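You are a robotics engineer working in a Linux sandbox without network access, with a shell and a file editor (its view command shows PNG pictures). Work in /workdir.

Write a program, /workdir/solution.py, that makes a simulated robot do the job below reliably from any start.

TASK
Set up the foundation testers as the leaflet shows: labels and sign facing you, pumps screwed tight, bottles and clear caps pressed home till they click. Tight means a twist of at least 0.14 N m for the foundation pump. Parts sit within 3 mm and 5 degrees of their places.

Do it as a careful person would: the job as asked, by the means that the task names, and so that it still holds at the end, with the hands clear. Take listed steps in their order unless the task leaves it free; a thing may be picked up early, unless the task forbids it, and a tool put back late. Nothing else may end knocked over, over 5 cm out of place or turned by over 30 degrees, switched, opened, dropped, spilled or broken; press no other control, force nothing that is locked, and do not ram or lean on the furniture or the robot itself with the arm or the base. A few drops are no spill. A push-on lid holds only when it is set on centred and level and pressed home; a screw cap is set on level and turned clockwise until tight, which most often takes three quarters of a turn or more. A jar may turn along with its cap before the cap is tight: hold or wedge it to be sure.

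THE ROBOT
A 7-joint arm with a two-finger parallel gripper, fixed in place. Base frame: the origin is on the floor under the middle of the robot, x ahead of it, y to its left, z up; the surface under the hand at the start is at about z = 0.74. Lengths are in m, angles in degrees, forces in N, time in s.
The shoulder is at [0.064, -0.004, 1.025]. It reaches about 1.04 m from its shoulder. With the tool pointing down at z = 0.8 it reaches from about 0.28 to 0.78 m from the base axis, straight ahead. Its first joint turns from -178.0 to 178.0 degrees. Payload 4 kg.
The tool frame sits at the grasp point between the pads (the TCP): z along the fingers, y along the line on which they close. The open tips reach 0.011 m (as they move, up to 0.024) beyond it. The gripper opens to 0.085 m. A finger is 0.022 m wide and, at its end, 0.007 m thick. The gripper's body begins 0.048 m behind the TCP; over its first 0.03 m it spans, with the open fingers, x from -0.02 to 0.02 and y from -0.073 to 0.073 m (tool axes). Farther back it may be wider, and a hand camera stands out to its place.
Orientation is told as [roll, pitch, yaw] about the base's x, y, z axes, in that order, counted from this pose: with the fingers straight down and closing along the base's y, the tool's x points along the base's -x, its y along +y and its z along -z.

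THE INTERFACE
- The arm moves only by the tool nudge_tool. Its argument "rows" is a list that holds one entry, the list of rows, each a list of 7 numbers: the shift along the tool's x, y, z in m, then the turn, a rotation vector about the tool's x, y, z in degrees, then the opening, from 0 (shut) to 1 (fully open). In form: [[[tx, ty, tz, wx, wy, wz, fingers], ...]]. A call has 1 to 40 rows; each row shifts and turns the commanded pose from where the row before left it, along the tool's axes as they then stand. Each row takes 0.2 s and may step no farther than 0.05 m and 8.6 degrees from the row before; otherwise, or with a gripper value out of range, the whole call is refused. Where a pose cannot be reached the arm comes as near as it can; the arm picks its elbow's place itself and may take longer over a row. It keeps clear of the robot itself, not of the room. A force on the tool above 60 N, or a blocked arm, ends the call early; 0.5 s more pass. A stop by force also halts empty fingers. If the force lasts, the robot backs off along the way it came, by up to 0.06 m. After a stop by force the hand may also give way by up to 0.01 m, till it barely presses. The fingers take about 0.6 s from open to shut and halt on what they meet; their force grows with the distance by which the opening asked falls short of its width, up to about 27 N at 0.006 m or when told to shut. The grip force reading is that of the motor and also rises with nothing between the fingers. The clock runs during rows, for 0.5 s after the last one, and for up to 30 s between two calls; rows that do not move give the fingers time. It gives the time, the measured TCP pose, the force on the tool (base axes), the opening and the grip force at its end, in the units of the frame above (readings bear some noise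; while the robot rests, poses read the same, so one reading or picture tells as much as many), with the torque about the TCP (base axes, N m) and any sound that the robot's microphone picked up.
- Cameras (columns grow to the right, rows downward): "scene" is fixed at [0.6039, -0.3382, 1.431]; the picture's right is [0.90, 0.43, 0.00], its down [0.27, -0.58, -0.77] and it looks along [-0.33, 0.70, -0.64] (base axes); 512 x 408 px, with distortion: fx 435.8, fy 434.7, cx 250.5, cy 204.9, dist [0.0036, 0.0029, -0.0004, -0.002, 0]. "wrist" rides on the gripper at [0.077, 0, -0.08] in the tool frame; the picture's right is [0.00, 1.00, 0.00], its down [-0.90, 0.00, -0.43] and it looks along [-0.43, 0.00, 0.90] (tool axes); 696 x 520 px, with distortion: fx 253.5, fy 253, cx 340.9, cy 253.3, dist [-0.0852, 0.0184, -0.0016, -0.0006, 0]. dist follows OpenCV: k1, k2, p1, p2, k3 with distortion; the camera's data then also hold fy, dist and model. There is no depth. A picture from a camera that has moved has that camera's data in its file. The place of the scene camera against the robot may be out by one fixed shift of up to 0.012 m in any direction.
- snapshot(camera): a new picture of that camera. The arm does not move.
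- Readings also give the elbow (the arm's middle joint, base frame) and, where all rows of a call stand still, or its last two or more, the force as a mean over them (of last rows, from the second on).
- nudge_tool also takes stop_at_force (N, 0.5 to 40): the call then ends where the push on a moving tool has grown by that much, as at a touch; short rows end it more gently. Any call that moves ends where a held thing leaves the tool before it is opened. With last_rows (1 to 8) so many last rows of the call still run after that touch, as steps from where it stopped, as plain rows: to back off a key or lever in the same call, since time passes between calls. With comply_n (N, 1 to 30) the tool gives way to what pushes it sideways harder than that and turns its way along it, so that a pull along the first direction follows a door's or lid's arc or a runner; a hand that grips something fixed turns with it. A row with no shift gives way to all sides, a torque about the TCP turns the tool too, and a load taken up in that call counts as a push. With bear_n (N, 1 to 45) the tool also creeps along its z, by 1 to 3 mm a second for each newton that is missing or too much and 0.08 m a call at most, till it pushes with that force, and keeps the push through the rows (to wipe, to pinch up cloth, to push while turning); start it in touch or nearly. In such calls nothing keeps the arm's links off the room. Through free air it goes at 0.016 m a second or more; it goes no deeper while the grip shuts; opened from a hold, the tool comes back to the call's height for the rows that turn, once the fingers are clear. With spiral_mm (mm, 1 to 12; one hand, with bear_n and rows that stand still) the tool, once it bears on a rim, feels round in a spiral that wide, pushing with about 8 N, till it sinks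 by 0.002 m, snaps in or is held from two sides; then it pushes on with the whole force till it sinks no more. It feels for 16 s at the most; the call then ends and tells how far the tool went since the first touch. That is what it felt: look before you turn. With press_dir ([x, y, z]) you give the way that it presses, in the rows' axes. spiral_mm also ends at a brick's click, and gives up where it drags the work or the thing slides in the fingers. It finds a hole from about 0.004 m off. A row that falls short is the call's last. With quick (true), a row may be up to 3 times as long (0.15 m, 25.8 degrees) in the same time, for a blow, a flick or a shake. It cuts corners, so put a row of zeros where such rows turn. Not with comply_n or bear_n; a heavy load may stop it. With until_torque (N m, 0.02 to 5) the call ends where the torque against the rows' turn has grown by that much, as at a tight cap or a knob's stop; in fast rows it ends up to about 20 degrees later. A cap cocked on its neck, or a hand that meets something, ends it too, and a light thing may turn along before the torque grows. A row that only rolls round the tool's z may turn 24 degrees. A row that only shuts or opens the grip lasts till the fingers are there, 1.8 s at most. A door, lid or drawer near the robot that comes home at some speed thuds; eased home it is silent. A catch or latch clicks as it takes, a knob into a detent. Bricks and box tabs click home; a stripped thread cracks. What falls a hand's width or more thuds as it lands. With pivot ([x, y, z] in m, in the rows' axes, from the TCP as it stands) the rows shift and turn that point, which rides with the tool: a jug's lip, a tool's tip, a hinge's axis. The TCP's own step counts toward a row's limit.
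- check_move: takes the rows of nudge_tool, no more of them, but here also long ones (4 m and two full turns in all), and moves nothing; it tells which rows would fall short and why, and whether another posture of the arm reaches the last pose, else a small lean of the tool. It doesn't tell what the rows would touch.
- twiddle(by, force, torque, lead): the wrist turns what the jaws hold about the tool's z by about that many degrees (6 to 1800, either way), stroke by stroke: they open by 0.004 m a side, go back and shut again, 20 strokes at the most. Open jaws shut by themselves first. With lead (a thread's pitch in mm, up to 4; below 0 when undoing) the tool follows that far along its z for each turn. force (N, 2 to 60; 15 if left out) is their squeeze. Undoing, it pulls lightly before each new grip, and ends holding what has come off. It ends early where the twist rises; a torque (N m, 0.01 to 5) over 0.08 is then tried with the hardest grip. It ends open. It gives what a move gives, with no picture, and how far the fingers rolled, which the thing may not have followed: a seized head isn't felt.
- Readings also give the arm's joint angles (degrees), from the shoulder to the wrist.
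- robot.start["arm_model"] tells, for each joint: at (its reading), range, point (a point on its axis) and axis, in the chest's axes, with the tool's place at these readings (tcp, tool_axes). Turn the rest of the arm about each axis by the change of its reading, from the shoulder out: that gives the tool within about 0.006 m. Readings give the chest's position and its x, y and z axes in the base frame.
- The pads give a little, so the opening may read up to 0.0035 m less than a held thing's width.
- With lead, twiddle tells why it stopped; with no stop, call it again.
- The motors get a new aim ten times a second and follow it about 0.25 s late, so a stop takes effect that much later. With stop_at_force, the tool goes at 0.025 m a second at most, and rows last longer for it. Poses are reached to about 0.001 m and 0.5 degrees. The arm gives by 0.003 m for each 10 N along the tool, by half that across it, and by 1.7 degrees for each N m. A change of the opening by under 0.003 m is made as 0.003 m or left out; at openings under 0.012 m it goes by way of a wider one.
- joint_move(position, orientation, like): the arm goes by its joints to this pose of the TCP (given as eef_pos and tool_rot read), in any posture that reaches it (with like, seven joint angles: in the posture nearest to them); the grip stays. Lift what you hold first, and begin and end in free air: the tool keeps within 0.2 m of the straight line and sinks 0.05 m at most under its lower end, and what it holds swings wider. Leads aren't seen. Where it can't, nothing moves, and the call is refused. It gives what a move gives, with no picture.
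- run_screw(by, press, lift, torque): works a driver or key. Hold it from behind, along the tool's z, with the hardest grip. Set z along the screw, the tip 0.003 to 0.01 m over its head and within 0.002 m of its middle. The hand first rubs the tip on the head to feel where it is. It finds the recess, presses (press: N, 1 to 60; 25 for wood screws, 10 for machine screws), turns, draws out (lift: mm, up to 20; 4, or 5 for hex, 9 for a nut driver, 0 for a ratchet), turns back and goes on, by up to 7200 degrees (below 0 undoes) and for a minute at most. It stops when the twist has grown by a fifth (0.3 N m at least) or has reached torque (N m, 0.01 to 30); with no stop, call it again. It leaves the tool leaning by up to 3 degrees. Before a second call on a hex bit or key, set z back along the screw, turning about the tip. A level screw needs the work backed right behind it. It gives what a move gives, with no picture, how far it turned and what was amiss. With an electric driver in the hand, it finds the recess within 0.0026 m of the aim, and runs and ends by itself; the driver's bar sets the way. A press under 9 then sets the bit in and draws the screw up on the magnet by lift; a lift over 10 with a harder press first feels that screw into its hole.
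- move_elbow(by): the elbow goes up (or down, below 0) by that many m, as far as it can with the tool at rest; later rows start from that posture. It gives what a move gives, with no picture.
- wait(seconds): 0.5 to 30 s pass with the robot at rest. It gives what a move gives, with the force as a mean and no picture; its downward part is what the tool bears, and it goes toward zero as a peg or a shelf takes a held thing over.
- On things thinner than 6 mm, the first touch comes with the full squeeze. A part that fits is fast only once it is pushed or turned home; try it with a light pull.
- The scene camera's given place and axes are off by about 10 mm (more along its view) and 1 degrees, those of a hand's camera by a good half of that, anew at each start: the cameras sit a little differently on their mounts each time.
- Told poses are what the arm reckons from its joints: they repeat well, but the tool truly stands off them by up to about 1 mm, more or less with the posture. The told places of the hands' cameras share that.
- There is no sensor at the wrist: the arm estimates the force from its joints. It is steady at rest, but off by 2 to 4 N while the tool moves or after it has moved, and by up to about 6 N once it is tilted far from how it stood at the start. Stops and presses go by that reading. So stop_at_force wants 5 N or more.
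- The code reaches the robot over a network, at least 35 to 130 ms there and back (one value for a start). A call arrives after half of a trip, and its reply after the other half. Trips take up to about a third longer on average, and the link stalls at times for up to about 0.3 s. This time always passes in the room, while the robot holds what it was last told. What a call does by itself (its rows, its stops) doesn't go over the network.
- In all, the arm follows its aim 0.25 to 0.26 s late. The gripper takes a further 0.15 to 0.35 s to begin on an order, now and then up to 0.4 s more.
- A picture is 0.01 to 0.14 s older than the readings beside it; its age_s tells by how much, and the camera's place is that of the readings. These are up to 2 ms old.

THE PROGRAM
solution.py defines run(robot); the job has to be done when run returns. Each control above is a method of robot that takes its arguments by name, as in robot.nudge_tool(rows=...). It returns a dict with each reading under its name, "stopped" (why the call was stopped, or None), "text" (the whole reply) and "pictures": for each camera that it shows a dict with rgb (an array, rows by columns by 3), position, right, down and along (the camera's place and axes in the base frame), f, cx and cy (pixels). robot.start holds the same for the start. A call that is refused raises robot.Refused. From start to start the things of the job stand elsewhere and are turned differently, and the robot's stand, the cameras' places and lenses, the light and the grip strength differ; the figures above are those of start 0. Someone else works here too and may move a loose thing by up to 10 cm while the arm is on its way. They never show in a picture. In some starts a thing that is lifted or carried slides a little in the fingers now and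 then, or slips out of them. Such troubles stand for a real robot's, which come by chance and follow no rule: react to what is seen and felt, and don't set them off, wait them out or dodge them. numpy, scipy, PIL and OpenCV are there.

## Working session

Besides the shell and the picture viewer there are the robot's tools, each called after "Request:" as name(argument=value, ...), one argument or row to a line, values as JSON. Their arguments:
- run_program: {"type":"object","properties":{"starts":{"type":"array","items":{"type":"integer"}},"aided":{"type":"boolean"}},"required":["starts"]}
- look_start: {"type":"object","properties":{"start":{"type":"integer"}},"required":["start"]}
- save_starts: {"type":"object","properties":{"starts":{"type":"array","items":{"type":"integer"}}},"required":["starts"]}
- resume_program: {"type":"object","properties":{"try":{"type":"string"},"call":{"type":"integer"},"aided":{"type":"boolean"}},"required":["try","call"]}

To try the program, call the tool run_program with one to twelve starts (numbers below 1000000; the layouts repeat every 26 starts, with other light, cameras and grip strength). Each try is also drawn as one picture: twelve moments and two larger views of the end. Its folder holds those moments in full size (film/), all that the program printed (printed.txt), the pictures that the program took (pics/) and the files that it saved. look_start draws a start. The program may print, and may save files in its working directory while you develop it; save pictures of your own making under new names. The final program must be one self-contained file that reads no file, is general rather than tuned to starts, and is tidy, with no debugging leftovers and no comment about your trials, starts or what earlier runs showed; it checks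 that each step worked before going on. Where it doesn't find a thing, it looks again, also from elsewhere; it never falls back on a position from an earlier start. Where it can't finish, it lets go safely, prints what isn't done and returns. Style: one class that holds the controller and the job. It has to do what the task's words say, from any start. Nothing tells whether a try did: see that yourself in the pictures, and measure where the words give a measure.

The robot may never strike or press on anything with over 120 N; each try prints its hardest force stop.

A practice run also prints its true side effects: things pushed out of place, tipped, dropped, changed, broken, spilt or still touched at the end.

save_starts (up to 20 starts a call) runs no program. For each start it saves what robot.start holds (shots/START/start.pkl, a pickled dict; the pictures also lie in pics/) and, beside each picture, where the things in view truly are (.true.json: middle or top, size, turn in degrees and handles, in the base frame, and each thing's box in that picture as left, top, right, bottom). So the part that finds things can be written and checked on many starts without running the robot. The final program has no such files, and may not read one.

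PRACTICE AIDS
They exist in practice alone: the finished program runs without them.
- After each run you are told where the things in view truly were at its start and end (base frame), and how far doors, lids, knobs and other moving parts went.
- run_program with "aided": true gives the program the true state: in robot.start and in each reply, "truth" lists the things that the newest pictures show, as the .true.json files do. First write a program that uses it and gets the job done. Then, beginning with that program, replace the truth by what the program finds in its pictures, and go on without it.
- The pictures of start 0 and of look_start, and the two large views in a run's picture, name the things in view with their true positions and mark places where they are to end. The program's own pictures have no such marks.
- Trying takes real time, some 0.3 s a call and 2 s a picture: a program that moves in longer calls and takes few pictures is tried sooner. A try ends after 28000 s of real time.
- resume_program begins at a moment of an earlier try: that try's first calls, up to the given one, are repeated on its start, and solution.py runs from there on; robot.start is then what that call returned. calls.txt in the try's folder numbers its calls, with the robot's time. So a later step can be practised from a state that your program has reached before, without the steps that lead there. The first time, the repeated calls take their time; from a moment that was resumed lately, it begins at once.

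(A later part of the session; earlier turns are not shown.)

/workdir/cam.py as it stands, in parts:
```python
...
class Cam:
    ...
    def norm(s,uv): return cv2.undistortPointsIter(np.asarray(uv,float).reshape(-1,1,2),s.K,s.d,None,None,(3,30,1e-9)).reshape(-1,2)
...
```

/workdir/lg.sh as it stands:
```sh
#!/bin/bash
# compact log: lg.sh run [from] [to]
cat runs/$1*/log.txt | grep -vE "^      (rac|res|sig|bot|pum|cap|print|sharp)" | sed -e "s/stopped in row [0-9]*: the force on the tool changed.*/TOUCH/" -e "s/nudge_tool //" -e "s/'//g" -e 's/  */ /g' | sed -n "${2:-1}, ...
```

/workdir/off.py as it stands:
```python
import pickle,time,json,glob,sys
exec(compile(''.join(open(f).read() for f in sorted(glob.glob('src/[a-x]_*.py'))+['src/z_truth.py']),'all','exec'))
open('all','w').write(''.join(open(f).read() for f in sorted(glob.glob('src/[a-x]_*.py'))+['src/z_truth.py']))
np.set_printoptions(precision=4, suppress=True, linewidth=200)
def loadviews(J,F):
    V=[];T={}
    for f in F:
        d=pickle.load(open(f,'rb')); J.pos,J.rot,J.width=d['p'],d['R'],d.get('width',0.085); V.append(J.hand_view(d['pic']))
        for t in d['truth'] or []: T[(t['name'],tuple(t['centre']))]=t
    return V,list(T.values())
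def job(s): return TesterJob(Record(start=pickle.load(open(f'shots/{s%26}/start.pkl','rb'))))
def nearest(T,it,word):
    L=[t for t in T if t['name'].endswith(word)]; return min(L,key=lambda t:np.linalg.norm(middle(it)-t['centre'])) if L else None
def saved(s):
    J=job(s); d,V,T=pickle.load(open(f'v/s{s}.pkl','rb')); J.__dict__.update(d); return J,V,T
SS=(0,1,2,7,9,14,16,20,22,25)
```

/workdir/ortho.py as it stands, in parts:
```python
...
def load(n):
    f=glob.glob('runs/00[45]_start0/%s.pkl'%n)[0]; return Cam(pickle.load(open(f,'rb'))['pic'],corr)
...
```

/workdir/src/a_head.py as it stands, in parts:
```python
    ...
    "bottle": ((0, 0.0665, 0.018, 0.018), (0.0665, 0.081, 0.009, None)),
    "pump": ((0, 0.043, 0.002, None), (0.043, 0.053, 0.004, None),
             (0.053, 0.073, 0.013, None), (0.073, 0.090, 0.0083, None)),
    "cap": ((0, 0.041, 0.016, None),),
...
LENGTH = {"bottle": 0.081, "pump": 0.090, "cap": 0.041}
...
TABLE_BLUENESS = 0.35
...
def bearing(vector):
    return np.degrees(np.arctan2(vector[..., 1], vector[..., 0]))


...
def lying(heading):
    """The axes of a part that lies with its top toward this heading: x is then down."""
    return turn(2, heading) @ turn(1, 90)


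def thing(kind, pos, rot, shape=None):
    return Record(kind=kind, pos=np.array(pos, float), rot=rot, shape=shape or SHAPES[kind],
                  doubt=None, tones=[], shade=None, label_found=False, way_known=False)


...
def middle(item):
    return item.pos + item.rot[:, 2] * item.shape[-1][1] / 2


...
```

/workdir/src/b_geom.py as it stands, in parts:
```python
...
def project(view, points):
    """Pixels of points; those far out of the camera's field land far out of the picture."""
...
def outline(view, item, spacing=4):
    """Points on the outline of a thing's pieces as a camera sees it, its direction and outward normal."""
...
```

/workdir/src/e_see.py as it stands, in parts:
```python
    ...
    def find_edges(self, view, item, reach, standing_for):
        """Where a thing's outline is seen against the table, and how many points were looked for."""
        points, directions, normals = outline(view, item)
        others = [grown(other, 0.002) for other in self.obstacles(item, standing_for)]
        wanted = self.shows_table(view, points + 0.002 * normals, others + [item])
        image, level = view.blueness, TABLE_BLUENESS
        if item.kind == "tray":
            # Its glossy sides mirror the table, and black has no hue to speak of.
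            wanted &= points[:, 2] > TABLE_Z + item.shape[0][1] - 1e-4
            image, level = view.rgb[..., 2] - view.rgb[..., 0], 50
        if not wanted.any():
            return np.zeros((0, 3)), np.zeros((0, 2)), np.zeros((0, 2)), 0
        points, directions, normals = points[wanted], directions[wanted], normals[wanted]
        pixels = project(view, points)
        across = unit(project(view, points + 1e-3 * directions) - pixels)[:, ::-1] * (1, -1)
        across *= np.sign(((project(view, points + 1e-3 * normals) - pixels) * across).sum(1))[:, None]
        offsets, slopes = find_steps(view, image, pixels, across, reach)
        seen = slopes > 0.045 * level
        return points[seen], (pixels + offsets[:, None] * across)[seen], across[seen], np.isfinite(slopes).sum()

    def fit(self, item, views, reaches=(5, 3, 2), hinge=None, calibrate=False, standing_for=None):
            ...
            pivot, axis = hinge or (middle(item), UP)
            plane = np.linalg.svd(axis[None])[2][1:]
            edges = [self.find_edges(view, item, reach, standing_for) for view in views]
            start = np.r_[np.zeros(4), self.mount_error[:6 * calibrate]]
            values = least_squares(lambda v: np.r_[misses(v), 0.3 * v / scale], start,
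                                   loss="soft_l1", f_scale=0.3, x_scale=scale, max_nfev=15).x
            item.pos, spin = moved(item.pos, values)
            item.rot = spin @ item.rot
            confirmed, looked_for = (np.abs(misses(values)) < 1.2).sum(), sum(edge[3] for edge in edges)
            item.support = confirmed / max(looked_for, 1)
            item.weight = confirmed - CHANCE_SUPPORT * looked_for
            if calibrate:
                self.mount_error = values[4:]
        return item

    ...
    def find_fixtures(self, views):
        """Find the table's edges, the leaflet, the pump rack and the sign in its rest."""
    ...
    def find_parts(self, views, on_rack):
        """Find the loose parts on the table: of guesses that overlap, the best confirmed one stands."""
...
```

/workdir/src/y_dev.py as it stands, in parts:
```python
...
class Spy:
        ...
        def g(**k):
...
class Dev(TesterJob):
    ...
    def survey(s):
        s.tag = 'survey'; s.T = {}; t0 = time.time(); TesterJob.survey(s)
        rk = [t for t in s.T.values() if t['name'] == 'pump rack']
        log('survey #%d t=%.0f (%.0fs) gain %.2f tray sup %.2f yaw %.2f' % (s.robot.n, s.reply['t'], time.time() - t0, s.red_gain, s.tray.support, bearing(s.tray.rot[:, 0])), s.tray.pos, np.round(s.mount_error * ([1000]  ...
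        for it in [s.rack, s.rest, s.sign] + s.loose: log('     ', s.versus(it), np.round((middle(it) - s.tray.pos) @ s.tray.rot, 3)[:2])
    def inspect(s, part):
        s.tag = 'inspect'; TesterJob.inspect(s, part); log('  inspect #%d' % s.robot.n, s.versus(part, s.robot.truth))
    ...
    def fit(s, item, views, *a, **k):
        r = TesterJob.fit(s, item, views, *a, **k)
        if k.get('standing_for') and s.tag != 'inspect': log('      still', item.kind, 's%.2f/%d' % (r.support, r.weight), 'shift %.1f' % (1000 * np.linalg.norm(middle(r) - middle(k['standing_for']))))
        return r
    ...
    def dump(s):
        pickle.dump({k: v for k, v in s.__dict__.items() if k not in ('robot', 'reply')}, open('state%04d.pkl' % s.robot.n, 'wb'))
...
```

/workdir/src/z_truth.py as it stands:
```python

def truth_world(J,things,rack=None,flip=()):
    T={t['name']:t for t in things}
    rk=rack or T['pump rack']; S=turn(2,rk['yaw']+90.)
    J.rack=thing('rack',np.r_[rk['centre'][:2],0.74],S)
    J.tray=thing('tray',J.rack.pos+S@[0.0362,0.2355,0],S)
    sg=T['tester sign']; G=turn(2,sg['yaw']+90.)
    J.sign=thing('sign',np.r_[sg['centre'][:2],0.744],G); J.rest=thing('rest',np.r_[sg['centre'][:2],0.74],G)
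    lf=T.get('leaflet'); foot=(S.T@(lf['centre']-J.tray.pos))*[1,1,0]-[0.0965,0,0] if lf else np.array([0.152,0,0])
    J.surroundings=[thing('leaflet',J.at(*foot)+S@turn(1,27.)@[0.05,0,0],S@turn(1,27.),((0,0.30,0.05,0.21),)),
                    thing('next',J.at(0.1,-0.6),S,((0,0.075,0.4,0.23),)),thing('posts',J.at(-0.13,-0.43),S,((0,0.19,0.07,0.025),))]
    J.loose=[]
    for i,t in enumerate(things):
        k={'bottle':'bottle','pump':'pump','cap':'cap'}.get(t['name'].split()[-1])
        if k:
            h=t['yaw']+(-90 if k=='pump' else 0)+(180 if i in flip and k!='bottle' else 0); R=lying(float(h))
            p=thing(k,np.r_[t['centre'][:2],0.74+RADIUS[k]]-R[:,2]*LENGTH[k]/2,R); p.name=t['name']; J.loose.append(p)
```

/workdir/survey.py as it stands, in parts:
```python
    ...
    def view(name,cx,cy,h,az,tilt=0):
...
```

```bash
cd /workdir
./lg.sh 023_start27 1 300 120 | grep -E "REFUSED|held|take|SETBACK|left" | cut -c1-100 | head -90
```

```text
 take #32 t=70 bottle cost 1.6 lean 30.0 open 0.056 [-35. 44. 0. 90. -41. 49. -70.]
 held #44 bot^?=i9.00 d(0.1,-1.0,-0.4) y180 t1 s0.00/0
 left #54 bot^i=i-0.05 d(0.2,-1.2,-0.5) y-180 t0 s0.93/207
 take #74 t=136 bottle cost 0.7 lean - open 0.056 [-46. 54. 0. 41. -0. 85. -89.]
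 held #84 bot^?=i9.00 d(-0.1,0.0,-0.9) y90 t1 s0.00/0
 left #90 bot^i=i-0.05 d(0.3,-0.3,1.5) y91 t0 s0.93/207
 take #97 t=210 bottle cost 1.8 lean 45.0 open 0.056 [-49. 37. 0. 128. 127. -53. -17.]
 REFUSED joint_move it found no way there; nothing moved [-40. 40. 0. 72. 79. 39. 29.]
 held #118 bot^?=m9.00 d(-2.0,-0.7,-0.9) y-180 t4 s0.00/0
 left #124 bot^m=m-1.31 d(-4.8,-3.0,-0.5) y-180 t0 s0.86/173
 take #138 t=279 bottle cost 0.5 lean - open 0.056 [-54. 42. 0. 65. -0. 73. -6.]
 held #146 bot^?=m9.00 d(-0.1,-0.3,0.3) y90 t0 s0.00/0
 left #151 bot^m=m-1.31 d(0.2,-0.3,0.5) y90 t0 s0.86/173
 take #158 t=343 bottle cost 1.2 lean 0.0 open 0.056 [-27. 24. 0. 123. -0. 34. 8.]
 held #166 bot?=h9.00 d(-0.5,-1.2,0.1) y-154 t90 s0.00/0
 left #171 both=h-0.64 d(0.3,-0.3,0.0) y-1 t90 s0.82/235
 take #177 t=385 bottle cost 1.3 lean 45.0 open 0.056 [ 38. 44. 20. 110. 30. 56. -142.]
 held #190 bot^?=h9.00 d(0.3,0.6,-0.1) y-180 t0 s0.00/0
 left #196 bot^h=h-0.76 d(0.2,-0.2,-0.5) y-180 t0 s0.82/235
 take #210 t=440 bottle cost 0.6 lean - open 0.056 [-46. 54. 0. 41. -0. 85. -29.]
 held #221 bot^?=h9.00 d(-0.7,-0.1,-0.5) y90 t0 s0.00/0
 left #229 bot^h=h-0.76 d(0.3,-0.3,1.5) y89 t0 s0.82/235
 take #236 t=526 pump cost 6.9 lean 45.0 open 0.046 [ -23. 66. 40. 62. -14. 102. -145.]
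 held #248 pum^ d(1.3,0.3,0.3) y165 t5 s0.00/0
!! SETBACK #253 the pump met something before it was down
 held #258 pum d(-0.1,0.1,7.1) y49 t103 s0.00/0
 left #267 pum d(-4.7,2.0,0.0) y91 t90 s0.59/93
 take #294 t=666 pump cost 6.9 lean 45.0 open 0.046 [ -23. 65. 40. 64. -13. 100. -144.]
 held #306 pum^ d(-1.1,-1.1,1.4) y165 t1 s0.00/0
 left #314 pum^ d(-0.8,-0.8,-1.0) y165 t0 s0.62/96
 take #314 t=713 pump cost 2.5 lean - open 0.046 [-56. 44. 0. 69. -0. 68. 11.]
 held #324 pum^ d(0.1,0.2,-1.2) y165 t1 s0.00/0
 left #332 pum^ d(0.3,-0.3,1.0) y-16 t0 s0.62/96
 take #340 t=858 pump cost 5.5 lean 0.0 open 0.046 [ -35. 60. 0. 47. 0. 73. -118.]
 held #353 pum d(-0.7,-0.7,-1.0) y90 t90 s0.00/0
 left #358 pum d(-0.8,-0.3,0.0) y90 t90 s0.73/120
 take #363 t=914 pump cost 5.8 lean 45.0 open 0.046 [-83. 54. -20. 86. -19. 73. 138.]
 held #375 pum^ d(-1.5,-0.9,2.0) y15 t3 s0.00/0
 left #381 pum^ d(-1.8,-0.8,-1.0) y15 t0 s0.73/120
 take #381 t=948 pump cost 2.4 lean - open 0.046 [-56. 44. 0. 69. -0. 68. -4.]
 held #390 pum^ d(-0.8,-0.4,-0.7) y15 t0 s0.00/0
 left #398 pum^ d(0.2,-0.3,0.0) y-165 t0 s0.73/120
 take #404 t=1091 pump cost 0.4 lean 0.0 open 0.046 [-37. 54. 0. 60. -0. 66. 7.]
 held #415 pum d(-0.1,-0.5,-0.9) y90 t90 s0.00/0
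 left #423 pum d(-0.8,-0.3,0.0) y90 t90 s0.75/133
!! SETBACK #430 the pump is not where it was seen
 take #455 t=1194 pump cost 5.6 lean 52.0 open 0.046 [-82. 57. -20. 86. -25. 74. 140.]
 held #466 pum^ d(-1.8,-1.5,0.3) y165 t0 s0.00/0
 left #472 pum^ d(-0.3,-1.3,-1.0) y165 t0 s0.65/141
 take #472 t=1228 pump cost 2.8 lean - open 0.046 [-48. 53. 0. 50. -0. 77. 3.]
 held #480 pum^ d(0.0,-0.7,-0.8) y165 t0 s0.00/0
 left #492 pum^ d(0.3,-0.3,1.0) y-17 t0 s0.65/141
 take #500 t=1382 cap cost 7.2 lean 30.0 open 0.052 [-41. 31. -40. 138. 76. 53. 42.]
 held #512 cap^ d(-1.2,0.3,1.2) y178 t0 s0.00/0
 left #518 cap^ d(-0.8,-0.9,-0.5) y178 t0 s0.80/103
 take #518 t=1421 cap cost 0.8 lean - open 0.052 [-56. 43. 0. 67. -0. 70. 11.]
 held #528 cap^ d(-0.8,-0.5,-0.3) y178 t0 s0.00/0
!! SETBACK #532 the cap did not click on
 held #536 cap^ d(0.1,-0.0,-0.0) y179 t2 s0.00/0
 left #545 cap^ d(-0.8,0.1,-0.5) y179 t0 s0.80/103
 take #564 t=1532 cap cost 0.6 lean - open 0.052 [-56. 43. 0. 67. -0. 70. -79.]
 held #572 cap^ d(-1.0,-0.3,0.0) y179 t0 s0.00/0
 left #579 cap^ d(0.3,-0.3,2.5) y176 t0 s0.80/103
 take #587 t=1617 cap cost 5.8 lean 37.0 open 0.038 [-60. 67. -20. 47. -0. 101. 148.]
 held #602 cap^ d(0.8,0.7,-0.1) y136 t0 s0.00/0
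 left #608 cap^ d(0.2,0.6,-0.5) y136 t0 s0.77/88
 take #608 t=1663 cap cost 0.3 lean - open 0.052 [-57. 43. 0. 67. -0. 70. -19.]
 held #617 cap^ d(-0.2,-0.5,0.3) y134 t1 s0.00/0
 left #624 cap^ d(0.2,-0.3,0.5) y135 t0 s0.77/88
 take #630 t=1728 cap cost 1.2 lean 45.0 open 0.052 [-86. 44. 0. 107. -64. 52. 141.]
 held #643 cap^ d(-1.2,-0.5,0.9) y-179 t0 s0.00/0
 left #653 cap^ d(-0.8,-0.4,-0.5) y-179 t0 s0.95/99
 take #653 t=1761 cap cost 0.3 lean - open 0.052 [-57. 43. 0. 67. -0. 70. -4.]
 held #662 cap^ d(-1.0,-0.2,-0.0) y-179 t0 s0.00/0
 left #668 cap^ d(0.3,-0.3,0.5) y-177 t0 s0.95/99
 take #668 t=1799 sign cost 0.2 lean - open 0.023 [ 0. 27. 0. 86. 0. 67. 91.]
 held #676 sig^ d(-0.7,0.0,0.3) y90 t0 s0.00/0
 left #681 sig^ d(2.3,-0.4,0.0) y90 t1 s0.00/0
```

```bash
cd /workdir && cat > mt.py <<'EOF'
import pickle,sys,glob,numpy as np,cv2
def mont(files,crop=None,scale=1,cols=3,out='v/a.png'):
    ims=[]
    for f in files:
        im=pickle.load(open(f,'rb'))['pic']['rgb']
        if crop: im=im[crop[1]:crop[3],crop[0]:crop[2]]
        im=cv2.resize(im,None,fx=scale,fy=scale,interpolation=cv2.INTER_CUBIC).copy()
        cv2.putText(im,f.split('/')[-2][-7:]+' '+f.split('/')[-1][:-4],(3,14),0,0.45,(255,255,0),1); ims.append(im)
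    while len(ims)%cols: ims.append(ims[0]*0)
    cv2.imwrite(out,np.vstack([np.hstack(ims[i:i+cols]) for i in range(0,len(ims),cols)])[...,::-1])
if __name__=='__main__':
    crop=eval(sys.argv[1]); fs=[sorted(glob.glob('runs/%s*/v%04d_*.pkl'%(a.split(':')[0],int(a.split(':')[1]))))[0] for a in sys.argv[4:]]
    mont(fs,crop,float(sys.argv[2]),int(sys.argv[3]))
EOF
python3 mt.py "(220,120,460,400)" 1.6 3 023_start27:248 023_start27:306 023_start27:375 023_start26:514 023_start27:324 023_start27:512
```

```text
(no output)
```

View /workdir/v/a.png

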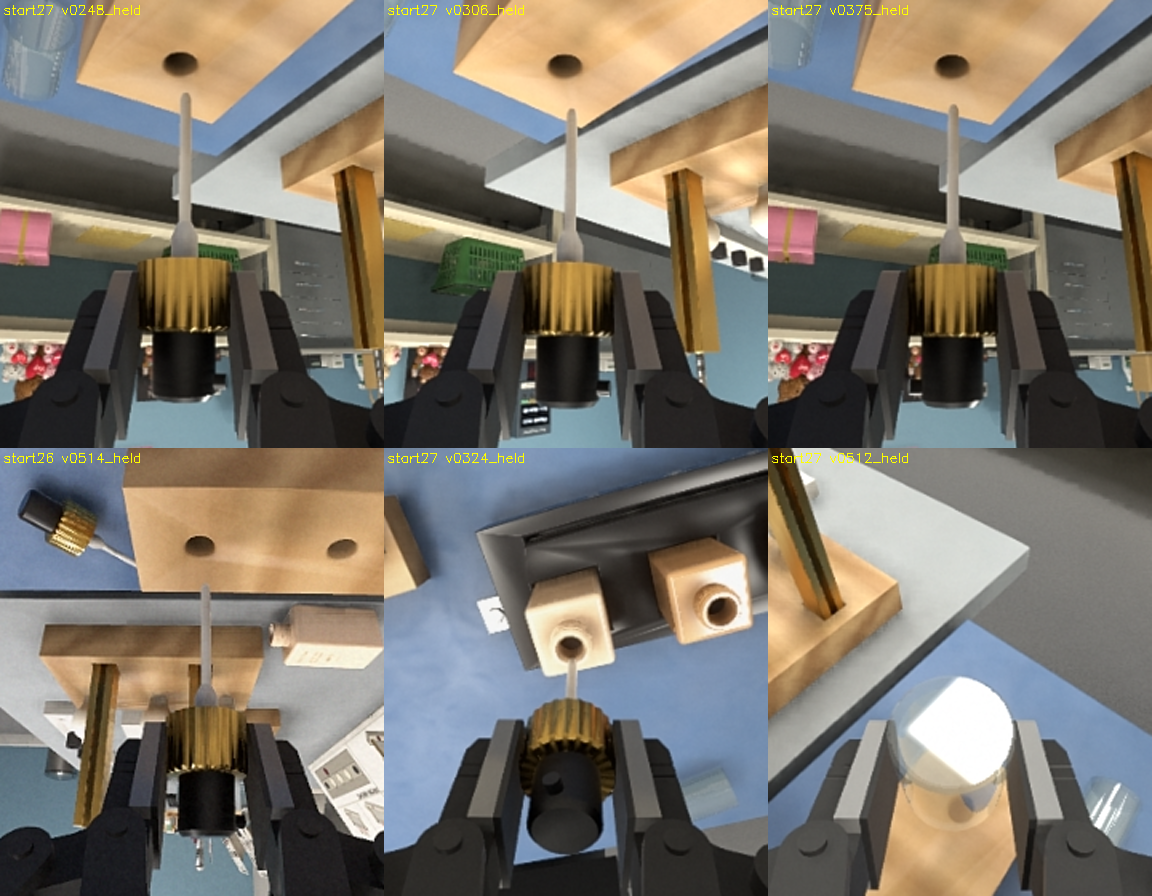

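```bash
cd /workdir && ls runs/023_start26/v047*inspect* runs/023_start32/v034*inspect* runs/023_start27/v04[23]*inspect*; cat > t14.py <<'EOF'
from off import *
for run,st,ns in (('023_start26',447,(472,480)),('023_start32',340,(340,348)),('023_start27',None,(423,431))):
    S=sorted(glob.glob(f'runs/{run}/state*.pkl')); f=[x for x in S if int(x[-8:-4])<=ns[0]][-1]
    J=job(int(run[-2:])); J.__dict__.update(pickle.load(open(f,'rb')))
    F=[x for x in sorted(glob.glob(f'runs/{run}/v*inspect.pkl')) if ns[0]<=int(x.split('/v')[1][:4])<=ns[1]]
    V,T=loadviews(J,F); print(F)
    for p in J.loose:
        if p.kind=='pump':
            t=nearest(T,p,'pump'); print('  known',middle(p),bearing(p.rot[:,2]),t['centre'],t['yaw'])
    for t in T:
        if t['name'].endswith('pump'):
            for h in (90,-90):
                R=lying(t['yaw']+h+0.); o=thing('pump',np.array(t['centre'])-R[:,2]*0.045,R); c=middle(o)
                near=min((p for p in J.loose if p.kind=='pump'),key=lambda p:np.linalg.norm(middle(p)-c))
                J.fit(o,V,(12,8,5,3),standing_for=near); print('   ',t['centre'],h,'%.2f %d'%(o.support,o.weight),np.round((middle(o)-c)*1000,1))
EOF
python3 t14.py
```

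```text
runs/023_start26/v0475_inspect.pkl
runs/023_start26/v0479_inspect.pkl
runs/023_start27/v0426_inspect.pkl
runs/023_start27/v0430_inspect.pkl
runs/023_start32/v0343_inspect.pkl
runs/023_start32/v0347_inspect.pkl
['runs/023_start26/v0475_inspect.pkl', 'runs/023_start26/v0479_inspect.pkl']
  known [0.366  0.2967 0.753 ] -76.33305044800646 [0.228, 0.432, 0.753] -130.0
  known [0.507  0.0518 0.753 ] -177.69926490991963 [0.506, 0.052, 0.753] -88.0
  known [0.621  0.1572 0.753 ] 51.08862339707392 [0.622, 0.158, 0.753] -40.0
    [0.506, 0.052, 0.753] 90 0.00 0 [0. 0. 0.]
    [0.506, 0.052, 0.753] -90 0.00 0 [0. 0. 0.]
    [0.228, 0.432, 0.753] 90 0.20 -62 [-0.8  0.7  0. ]
    [0.228, 0.432, 0.753] -90 0.41 -2 [-0.9 -0.3  0. ]
    [0.622, 0.158, 0.753] 90 0.00 0 [0. 0. 0.]
    [0.622, 0.158, 0.753] -90 0.00 0 [0. 0. 0.]
['runs/023_start32/v0343_inspect.pkl', 'runs/023_start32/v0347_inspect.pkl']
  known [0.4065 0.1947 0.753 ] 140.88106331408832 [0.408, 0.195, 0.753] -131.0
  known [0.7448 0.2856 0.753 ] 151.23465919195547 [0.745, 0.286, 0.753] 61.0
  known [0.5622 0.1547 0.753 ] 56.779030723727466 [0.564, 0.155, 0.753] -34.0
    [0.564, 0.155, 0.753] 90 0.57 20 [-0.1  1.6  0. ]
    [0.564, 0.155, 0.753] -90 0.21 -28 [ 1.8 -0.9  0. ]
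    [0.408, 0.195, 0.753] 90 0.23 -48 [-1.2  0.1  0. ]
    [0.408, 0.195, 0.753] -90 0.40 -6 [-0.6  0.5  0. ]
    [0.745, 0.286, 0.753] 90 0.00 0 [0. 0. 0.]
    [0.745, 0.286, 0.753] -90 0.00 0 [0. 0. 0.]
['runs/023_start27/v0426_inspect.pkl', 'runs/023_start27/v0430_inspect.pkl']
  known [ 0.542  -0.3714  0.753 ] -8.232314292602775 [0.485, -0.301, 0.807] 120.0
    [0.385, -0.265, 0.753] 90 0.42 1 [-0.7  0.3  0. ]
    [0.385, -0.265, 0.753] -90 0.14 -85 [-1.1  0.1  0. ]
    [0.485, -0.169, 0.808] 90 0.00 0 [0. 0. 0.]
    [0.485, -0.169, 0.808] -90 0.00 0 [0. 0. 0.]
    [0.485, -0.301, 0.807] 90 0.00 0 [0. 0. 0.]
    [0.485, -0.301, 0.807] -90 0.00 0 [0. 0. 0.]
```

```bash
cd /workdir && cat > t15.py <<'EOF'
from off import *
ims=[]
for run,ns,c,h in (('023_start26',(472,480),[0.228, 0.432],-90),('023_start32',(340,348),[0.408, 0.195],-90),('023_start27',(423,431),[0.385, -0.265],90)):
    S=sorted(glob.glob(f'runs/{run}/state*.pkl')); f=[x for x in S if int(x[-8:-4])<=ns[0]][-1]
    J=job(int(run[-2:])); J.__dict__.update(pickle.load(open(f,'rb')))
    F=[x for x in sorted(glob.glob(f'runs/{run}/v*inspect.pkl')) if ns[0]<=int(x.split('/v')[1][:4])<=ns[1]]
    V,T=loadviews(J,F); J.loose=[p for p in J.loose if p.kind!='pump']
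    t=min(T,key=lambda t:np.linalg.norm(np.subtract(t['centre'][:2],c)))
    R=lying(t['yaw']+h+0.); o=thing('pump',np.array(t['centre'])-R[:,2]*0.045,R); J.fit(o,V,(12,8,5,3)); print(o.support)
    for v in V:
        c0=project(v,middle(o)).astype(int); x0,y0=np.clip(c0-95,0,[696-190,520-190]); k=2
        for im in (np.clip(v.rgb,0,255).astype(np.uint8),np.repeat(np.clip(128+v.blueness*200,0,255).astype(np.uint8)[...,None],3,2)):
            im=cv2.resize(im[y0:y0+190,x0:x0+190],None,fx=k,fy=k,interpolation=cv2.INTER_CUBIC).copy()
            pts,pix,ac,n=J.find_edges(v,o,3,None)
            for p in project(v,outline(v,o)[0]): cv2.circle(im,tuple((((p-(x0,y0))+.5)*k).astype(int)),1,(255,0,0),-1)
            for p in pix: cv2.circle(im,tuple((((p-(x0,y0))+.5)*k).astype(int)),1,(0,255,0),-1)
            ims.append(im)
cv2.imwrite('v/a.png',np.vstack([np.hstack(ims[i:i+4]) for i in range(0,12,4)])[...,::-1])
EOF
python3 t15.py
```

```text
0.4125874125874126
0.39552238805970147
0.42333333333333334
```

View /workdir/v/a.png

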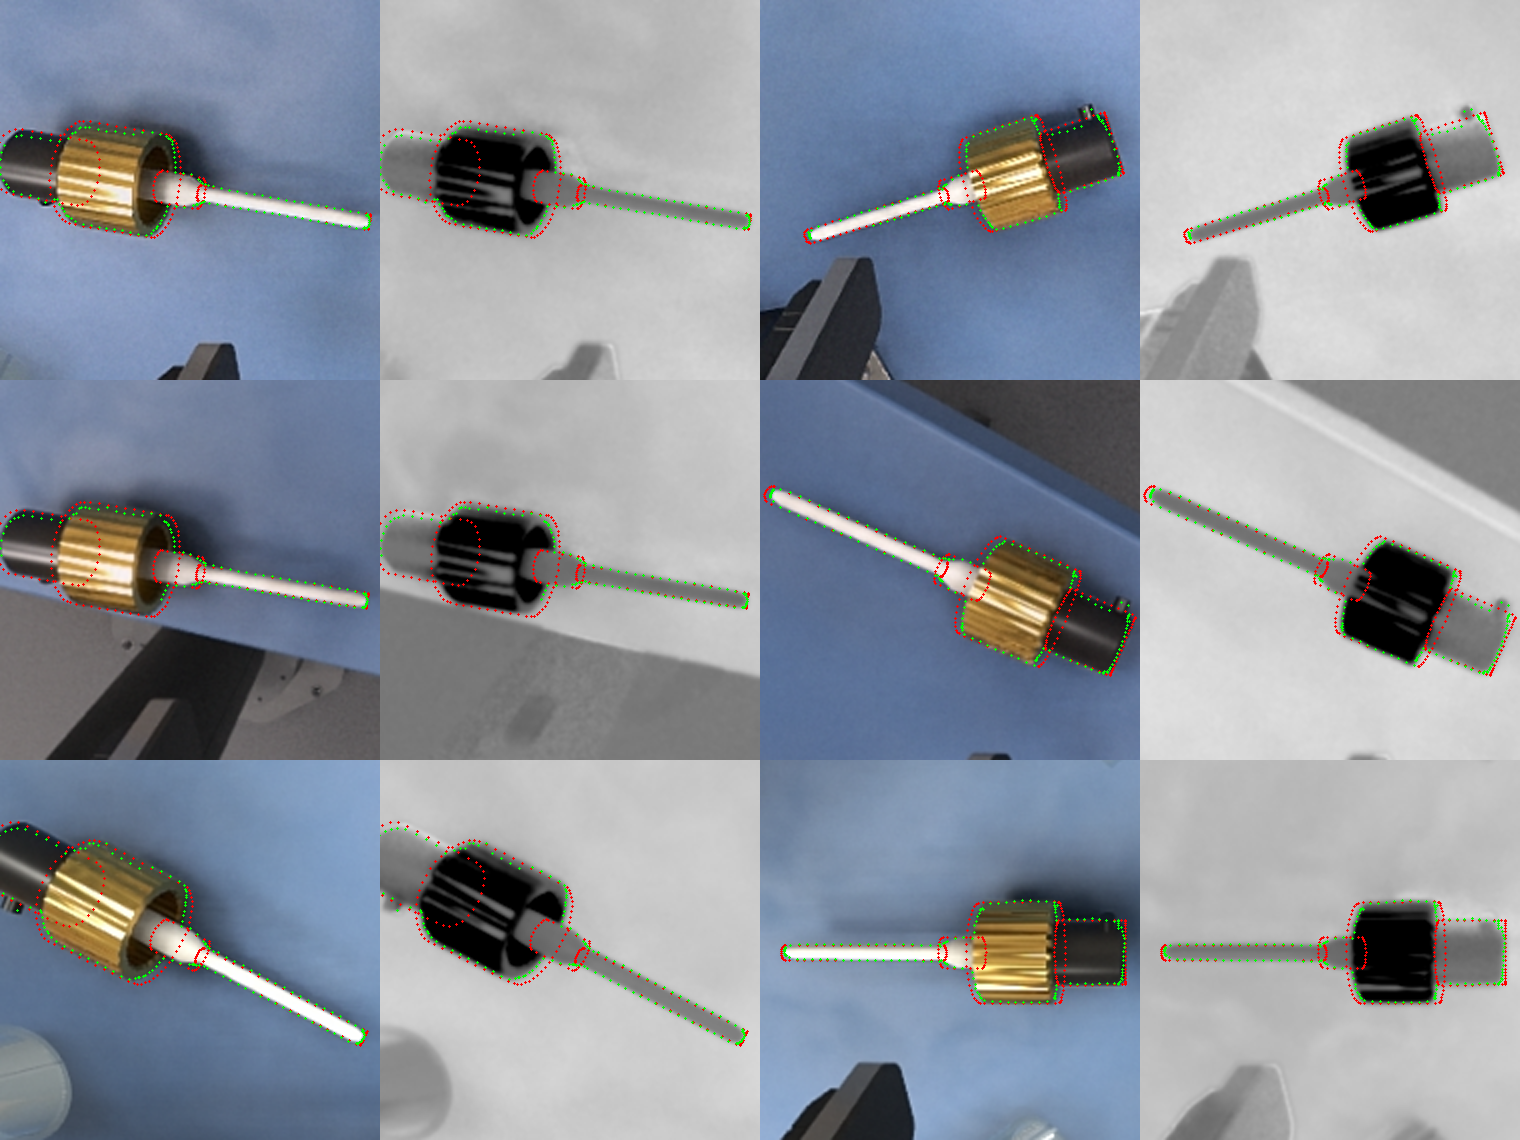

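```bash
cd /workdir && cat > t16.py <<'EOF'
from off import *
import os
def cases():
    for run in sorted(glob.glob('runs/02[23]_*')):
        S=sorted(glob.glob(f'{run}/state*.pkl')); F=sorted(glob.glob(f'{run}/v*inspect.pkl'))
        if not S: continue
        D=[pickle.load(open(f,'rb')) for f in F]; i=0
        while i+1<len(F):
            n=int(F[i].split('/v')[1][:4]); n2=int(F[i+1].split('/v')[1][:4])
            if n2-n>6: i+=1; continue
            f=([x for x in S if int(x[-8:-4])<=n] or S)[-1]
            J=job(int(run.split('start')[1])); J.__dict__.update(pickle.load(open(f,'rb'))); J.loose=[]; J.load=None
            V,T=loadviews(J,F[i:i+2]); i+=2
            L=[t for t in T if t['name'].endswith(('pump','cap','bottle')) and t['tilt']==90 and t['centre'][2]<0.76]
            if not L: continue
            t=min(L,key=lambda t:sum(np.linalg.norm(v.pos-t['centre']) for v in V)); yield run,n,J,V,t
C=list(cases()); pickle.dump([(r,n,J.__dict__,V,t) for r,n,J,V,t in C if not J.__dict__.pop('robot',0) is None],open('v/insp.pkl','wb')); print(len(C))
EOF
python3 t16.py
cat > t17.py <<'EOF'
from off import *
C=pickle.load(open('v/insp.pkl','rb')); R={}
rng=np.random.default_rng(0)
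for r,n,d,V,t in C:
    J=job(0); J.__dict__.update(d); k=t['name'].split()[-1]; O=[]
    for h in {'pump':(90,-90),'bottle':(0,180),'cap':(0,)}[k]:
        Q=lying(t['yaw']+h+rng.normal()*2); o=thing(k,np.array(t['centre'])-Q[:,2]*LENGTH[k]/2+np.r_[rng.normal(size=2)*0.001,0],Q); O.append(J.fit(o,V,(12,8,5,3)))
    O.sort(key=lambda o:-o.weight); o=O[0]
    R.setdefault(k,[]).append((o.support,O[-1].support,*((t['centre']-middle(o))@o.rot*1000)[1:]))
for k,a in R.items():
    a=np.array(a); print(k,len(a),'support min/med %.2f %.2f'%(a[:,0].min(),np.median(a[:,0])),np.sort(a[:,0])[:4].round(2),'wrong max %.2f'%a[:,1].max(),'err across,along mean',a[:,2:].mean(0).round(2),'sd',a[:,2:].std(0).round(2))
EOF
python3 t17.py
python3 - <<'EOF'
import re
p='/workdir/src/e_see.py'; s=open(p).read()
s=s.replace("image, level = view.blueness, TABLE_BLUENESS","image, level = np.maximum(view.blueness, -0.1), TABLE_BLUENESS")
open(p,'w').write(s)
EOF
python3 t17.py
```

```text
50
cap 18 support min/med 0.00 0.66 [0.   0.15 0.17 0.55] wrong max 0.76 err across,along mean [ 0.2  -0.06] sd [1.   4.22]
pump 20 support min/med 0.40 0.48 [0.4  0.4  0.4  0.42] wrong max 0.52 err across,along mean [-0.12  0.22] sd [0.8  0.72]
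bottle 12 support min/med 0.52 0.67 [0.52 0.59 0.61 0.62] wrong max 0.49 err across,along mean [-0.14 -0.09] sd [0.62 0.7 ]
cap 18 support min/med 0.00 0.66 [0.   0.15 0.17 0.55] wrong max 0.76 err across,along mean [ 0.2  -0.07] sd [1.  4.2]
pump 20 support min/med 0.38 0.54 [0.38 0.43 0.45 0.49] wrong max 0.41 err across,along mean [-0.07  0.31] sd [0.7  0.93]
bottle 12 support min/med 0.46 0.66 [0.46 0.59 0.59 0.59] wrong max 0.49 err across,along mean [-0.18 -0.25] sd [0.59 0.74]
```

```bash
cd /workdir && sed -i 's/(np.abs(misses(values)) < 1.2).sum()/(np.abs(misses(values)) < 0.6 * reach).sum()/' src/e_see.py && python3 t17.py && python3 - <<'EOF'
p='/workdir/src/a_head.py'; s=open(p).read()
s=s.replace("""((0, 0.043, 0.002, None), (0.043, 0.053, 0.004, None),
             (0.053, 0.073, 0.013, None), (0.073, 0.090, 0.0083, None))""","""((0.0005, 0.044, 0.002, None), (0.044, 0.054, 0.004, None),
             (0.054, 0.0722, 0.0128, None), (0.0722, 0.0895, 0.008, None))""")
open(p,'w').write(s)
EOF
python3 t17.py; cat t5.py
```

```text
cap 18 support min/med 0.00 0.80 [0.   0.18 0.25 0.64] wrong max 0.90 err across,along mean [ 0.2  -0.07] sd [1.  4.2]
pump 20 support min/med 0.68 0.79 [0.68 0.69 0.69 0.7 ] wrong max 0.41 err across,along mean [-0.07  0.31] sd [0.7  0.93]
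bottle 12 support min/med 0.62 0.80 [0.62 0.7  0.7  0.72] wrong max 0.51 err across,along mean [-0.18 -0.25] sd [0.59 0.74]
cap 18 support min/med 0.00 0.80 [0.   0.18 0.25 0.64] wrong max 0.90 err across,along mean [ 0.2  -0.07] sd [1.  4.2]
pump 20 support min/med 0.64 0.89 [0.64 0.69 0.83 0.86] wrong max 0.47 err across,along mean [-0.12  0.65] sd [0.71 0.76]
bottle 12 support min/med 0.62 0.80 [0.62 0.7  0.7  0.72] wrong max 0.51 err across,along mean [-0.18 -0.25] sd [0.59 0.74]
from off import *
out={}
for s in [int(a) for a in sys.argv[1:]] or (0,1,2,7,9,14,16,20,22,25):
    t0=time.time(); J=job(s); V,T=loadviews(J,[f for i in range(11) for f in glob.glob(f'runs/008_start{s}/v{i}.pkl')])
    sc,J.tray=J.spot_tray(V[0]); b=V[0].blueness; J.table_blueness=np.median(b[b>0.6*np.percentile(b,95)])
    J.fit(J.tray,V,(14,10,5,3,2),calibrate=True); t1=time.time()
    J.find_fixtures(V); t2=time.time(); J.find_parts(V)
    o='%d %.0fs n=%d'%(s,time.time()-t2,len(J.loose))
    for p in J.loose:
        t=nearest(T,p,p.kind); d=(middle(p)-t['centre'])@turn(2,bearing(p.rot[:,2]))*1000; o+=' | %s%s %.1f,%.1f %.0f s%.2f/%d'%(p.kind[0],'^' if p.rot[2,2]>0.5 else '',d[0],d[1],wrap(bearing(p.rot[:,2])-t['yaw']),p.support,p.weight)
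    print(o,flush=True)
    J.robot=None; pickle.dump((J.__dict__,V,T),open(f'v/s{s}.pkl','wb'))
```

```bash
cd /workdir && python3 - <<'EOF'
p='/workdir/src/a_head.py'; s=open(p).read()
s=s.replace("""((0.0005, 0.044, 0.002, None), (0.044, 0.054, 0.004, None),
             (0.054, 0.0722, 0.0128, None), (0.0722, 0.0895, 0.008, None))""","""((0, 0.0435, 0.002, None), (0.0435, 0.0535, 0.004, None),
             (0.0535, 0.072, 0.0128, None), (0.072, 0.0895, 0.008, None))""")
open(p,'w').write(s)
EOF
python3 t17.py; cat > t18.py <<'EOF'
from off import *
# survey regression on saved runs
for run in sys.argv[1:]:
    run=glob.glob(f'runs/{run}*')[0]; S=sorted(glob.glob(f'{run}/state*.pkl')); n=int(S[0][-8:-4])
    J=job(int(run.split('start')[1])); J.__dict__.update(pickle.load(open(S[0],'rb'))); J.loose=[]; J.load=None
    F=[f for f in sorted(glob.glob(f'{run}/v*survey.pkl')) if int(f.split('/v')[1][:4])<=n][2:]
    V,T=loadviews(J,F); t0=time.time(); J.find_fixtures(V); t1=time.time(); J.find_parts(V,[])
    o='%s %d views %.0f+%.0fs n=%d'%(run[5:],len(V),t1-t0,time.time()-t1,len(J.loose))
    for p in [J.rack,J.rest]+J.loose:
        t=nearest(T,p,p.kind); d=(middle(p)-t['centre'])@J.tray.rot*1000; o+=' |%s%s %.1f,%.1f %.2f/%d'%(p.kind[:2],'^' if p.rot[2,2]>0.5 and p.kind in LENGTH else '',d[0],d[1],p.support,p.weight)
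    print(o,flush=True)
EOF
(python3 t18.py 022_start27 022_start28 022_start40 023_start26 & python3 t18.py 022_start42 022_start48 022_start51 023_start32; wait)
```

```text
cap 18 support min/med 0.00 0.80 [0.   0.18 0.25 0.64] wrong max 0.90 err across,along mean [ 0.2  -0.07] sd [1.  4.2]
pump 20 support min/med 0.61 0.86 [0.61 0.65 0.79 0.83] wrong max 0.26 err across,along mean [-0.11  0.37] sd [0.7 0.8]
bottle 12 support min/med 0.62 0.80 [0.62 0.7  0.7  0.72] wrong max 0.51 err across,along mean [-0.18 -0.25] sd [0.59 0.74]
022_start27 10 views 1+12s n=9 |ra 0.1,0.1 1.00/253 |re -0.8,0.6 0.99/172 |bo -2.0,0.6 0.82/209 |pu -0.2,-0.3 0.89/207 |bo -0.8,0.1 0.90/168 |pu -0.9,0.2 0.79/170 |pu -0.1,0.2 0.80/127 |bo -1.4,-0.9 0.72/103 |ca -0.2,-0.6 0.84/86 |ca -0.9,1.1 0.65/75 |ca -1.6,-1.0 0.63/65
022_start42 10 views 1+12s n=9 |ra 0.9,0.7 0.99/243 |re -0.1,1.5 0.97/123 |pu 0.2,0.3 0.78/244 |pu -0.4,0.8 0.76/197 |bo -0.9,1.1 0.96/145 |bo -0.6,0.3 0.91/134 |ca 0.4,0.9 0.88/129 |bo -0.8,0.9 0.78/122 |pu 0.1,0.5 0.71/103 |ca 1.2,-0.2 0.87/63 |ca -0.6,1.7 0.62/28
022_start28 18 views 1+11s n=0 |ra 4.3,-4.6 0.20/-119 |re -9.1,0.0 0.07/-199
022_start40 10 views 1+11s n=9 |ra 2.1,0.2 0.99/242 |re 1.5,0.8 0.97/190 |bo 1.3,-0.1 0.81/242 |pu 1.4,0.3 0.78/213 |bo 2.0,1.0 0.89/191 |bo 0.8,0.9 0.89/159 |pu 1.3,-1.1 0.75/178 |pu 2.0,-0.4 0.75/97 |ca 1.3,1.0 0.66/78 |ca 1.3,-0.2 0.67/62 |ca 1.5,-1.2 0.66/55
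023_start26 11 views 1+13s n=9 |ra -1.1,0.6 0.95/282 |re -1.1,0.7 1.00/182 |pu -0.4,0.4 0.81/384 |bo -0.9,0.4 0.91/222 |bo -1.6,-0.1 0.92/214 |ca -0.3,0.4 0.72/156 |bo -1.4,0.1 0.87/147 |pu -0.4,-0.2 0.80/125 |ca -1.6,-0.6 0.83/118 |pu -1.5,0.8 0.81/84 |ca -3.1,1.5 0.66/51Traceback (most recent call last):
  File "/workdir/t18.py", line 4, in <module>
    run=glob.glob(f'runs/{run}*')[0]; S=sorted(glob.glob(f'{run}/state*.pkl')); n=int(S[0][-8:-4])
                                                                                      ~^^^
IndexError: list index out of range
```

```bash
cd /workdir && head -3 runs/022_start28/log.txt | cut -c1-200; tail -3 runs/022_start48/printed.txt | cut -c1-200; python3 t18.py 022_start51 023_start32; python3 - <<'EOF'
import json,glob,numpy as np
for s in range(26):
    T=json.load(open(glob.glob(f'/workdir/shots/{s}/pics/*scene*.true.json')[0]))
    T=T['things'] if isinstance(T,dict) else T
    n={t['name']:t for t in T}
    r=n.get('pump rack'); g=n.get('tester sign'); e=n.get('sign rest')
    if r and g: print(s,'rack r=%.2f'%np.hypot(*r['centre'][:2]),'sign-rack yaw',g['yaw']-r['yaw'],'r=%.2f'%np.hypot(*g['centre'][:2]),g['size'],g['tilt'],end=' | ')
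EOF
```

```text
survey #47 t=88 (103s) lv 0.28 tray sup 0.24 yaw 46.57 [0.5618 0.2854 0.74  ] [-10.1 -18.1  32.   -1.1   2.8  -0.5]
      rac^ d(-4.8,4.3,0.0) y91 t0 s0.23/-102 [-0.04  -0.228]
      res^ d(16.0,-1.3,0.0) y92 t0 s0.49/18 [0.087 0.248]
  File "solution.py", line 1071, in find_tray
    raise RuntimeError("the tray was not found")
RuntimeError: the tray was not found
022_start51 10 views 1+12s n=9 |ra -0.8,1.5 0.99/231 |re -0.5,1.2 1.00/138 |pu -0.3,1.3 0.79/286 |bo -0.8,1.6 0.82/167 |pu -0.2,0.6 0.83/135 |bo -2.0,0.5 0.90/133 |bo -0.8,0.9 0.78/120 |ca -0.1,0.3 0.81/110 |pu -0.3,1.4 0.80/101 |ca -1.7,0.9 0.66/79 |ca -2.1,0.9 0.72/60
023_start32 11 views 1+17s n=9 |ra -0.8,0.8 0.98/293 |re -0.3,0.7 0.93/164 |bo -1.3,0.6 0.85/275 |pu -1.3,0.7 0.81/200 |bo 0.0,1.5 0.87/174 |pu -0.8,0.9 0.80/151 |pu -0.8,-0.3 0.69/122 |bo -1.2,0.7 0.76/120 |ca -0.0,1.1 0.84/91 |ca -0.7,0.3 0.79/91 |ca -3.1,1.9 0.84/74
0 rack r=0.58 sign-rack yaw 0.0 r=0.68 [0.16, 0.003, 0.16] 1 | 2 rack r=0.70 sign-rack yaw 0.0 r=0.70 [0.16, 0.003, 0.16] 1 | 6 rack r=0.71 sign-rack yaw 0.0 r=0.74 [0.16, 0.003, 0.16] 1 | 13 rack r=0.60 sign-rack yaw -13.0 r=0.63 [0.16, 0.003, 0.16] 1 | 14 rack r=0.60 sign-rack yaw 21.0 r=0.59 [0.16, 0.003, 0.16] 1 | 15 rack r=0.66 sign-rack yaw 0.0 r=0.65 [0.16, 0.003, 0.16] 1 | 16 rack r=0.66 sign-rack yaw 9.0 r=0.63 [0.16, 0.003, 0.16] 1 | 17 rack r=0.67 sign-rack yaw -9.0 r=0.69 [0.16, 0.003, 0.16] 1 | 18 rack r=0.62 sign-rack yaw 4.0 r=0.60 [0.16, 0.003, 0.16] 1 | 19 rack r=0.60 sign-rack yaw -4.0 r=0.67 [0.16, 0.003, 0.16] 1 | 20 rack r=0.62 sign-rack yaw 1.0 r=0.59 [0.16, 0.003, 0.16] 1 | 
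```

```bash
cd /workdir && cat > t19.py <<'EOF'
from off import *
ims=[]
for run in '022_start27 022_start40 022_start42 022_start51 023_start26 023_start32'.split():
    run=glob.glob(f'runs/{run}*')[0]; S=sorted(glob.glob(f'{run}/state*.pkl')); n=int(S[0][-8:-4])
    J=job(int(run.split('start')[1])); J.__dict__.update(pickle.load(open(S[0],'rb'))); J.load=None
    F=[f for f in sorted(glob.glob(f'{run}/v*survey.pkl')) if int(f.split('/v')[1][:4])<=n][2:]
    V,T=loadviews(J,F); t=nearest(T,J.sign,'sign'); d0=(middle(J.sign)-t['centre'])@J.sign.rot*1000
    J.fit(J.sign,V,(8,5,3,3)); d=(middle(J.sign)-t['centre'])@J.sign.rot*1000
    print(run,d0.round(1),d.round(1),J.sign.support,J.sign.weight)
    if len(ims)<4:
      for v in sorted(V,key=lambda v:-J.find_edges(v,J.sign,3,None)[3])[:2]:
        im=np.clip(v.rgb,0,255).astype(np.uint8)
        for p in J.find_edges(v,J.sign,3,None)[1]: cv2.circle(im,tuple(np.round(p).astype(int)),1,(0,255,0),-1)
        ims.append(im[:380])
cv2.imwrite('v/a.png',np.vstack([np.hstack(ims[i:i+2]) for i in range(0,4,2)])[...,::-1])
EOF
python3 t19.py
```

```text
runs/022_start27 [-2.   0.7  0. ] [0.8 0.4 0. ] 0.9861111111111112 40.760000000000005
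runs/022_start40 [ 0.8 -0.1  0. ] [ 2.9 -0.3  0. ] 0.9830508474576272 66.44
runs/022_start42 [-0.8  1.6  0. ] [2.1 1.5 0. ] 0.9333333333333333 30.8
runs/022_start51 [-1.9  1.3  0. ] [1.1 1.1 0. ] 1.0 77.14
runs/023_start26 [-2.5  0.7  0. ] [-0.1  1.   0. ] 0.989010989010989 51.78
runs/023_start32 [-2.2  0.6  0. ] [0.9 0.9 0. ] 0.9834710743801653 68.18
```

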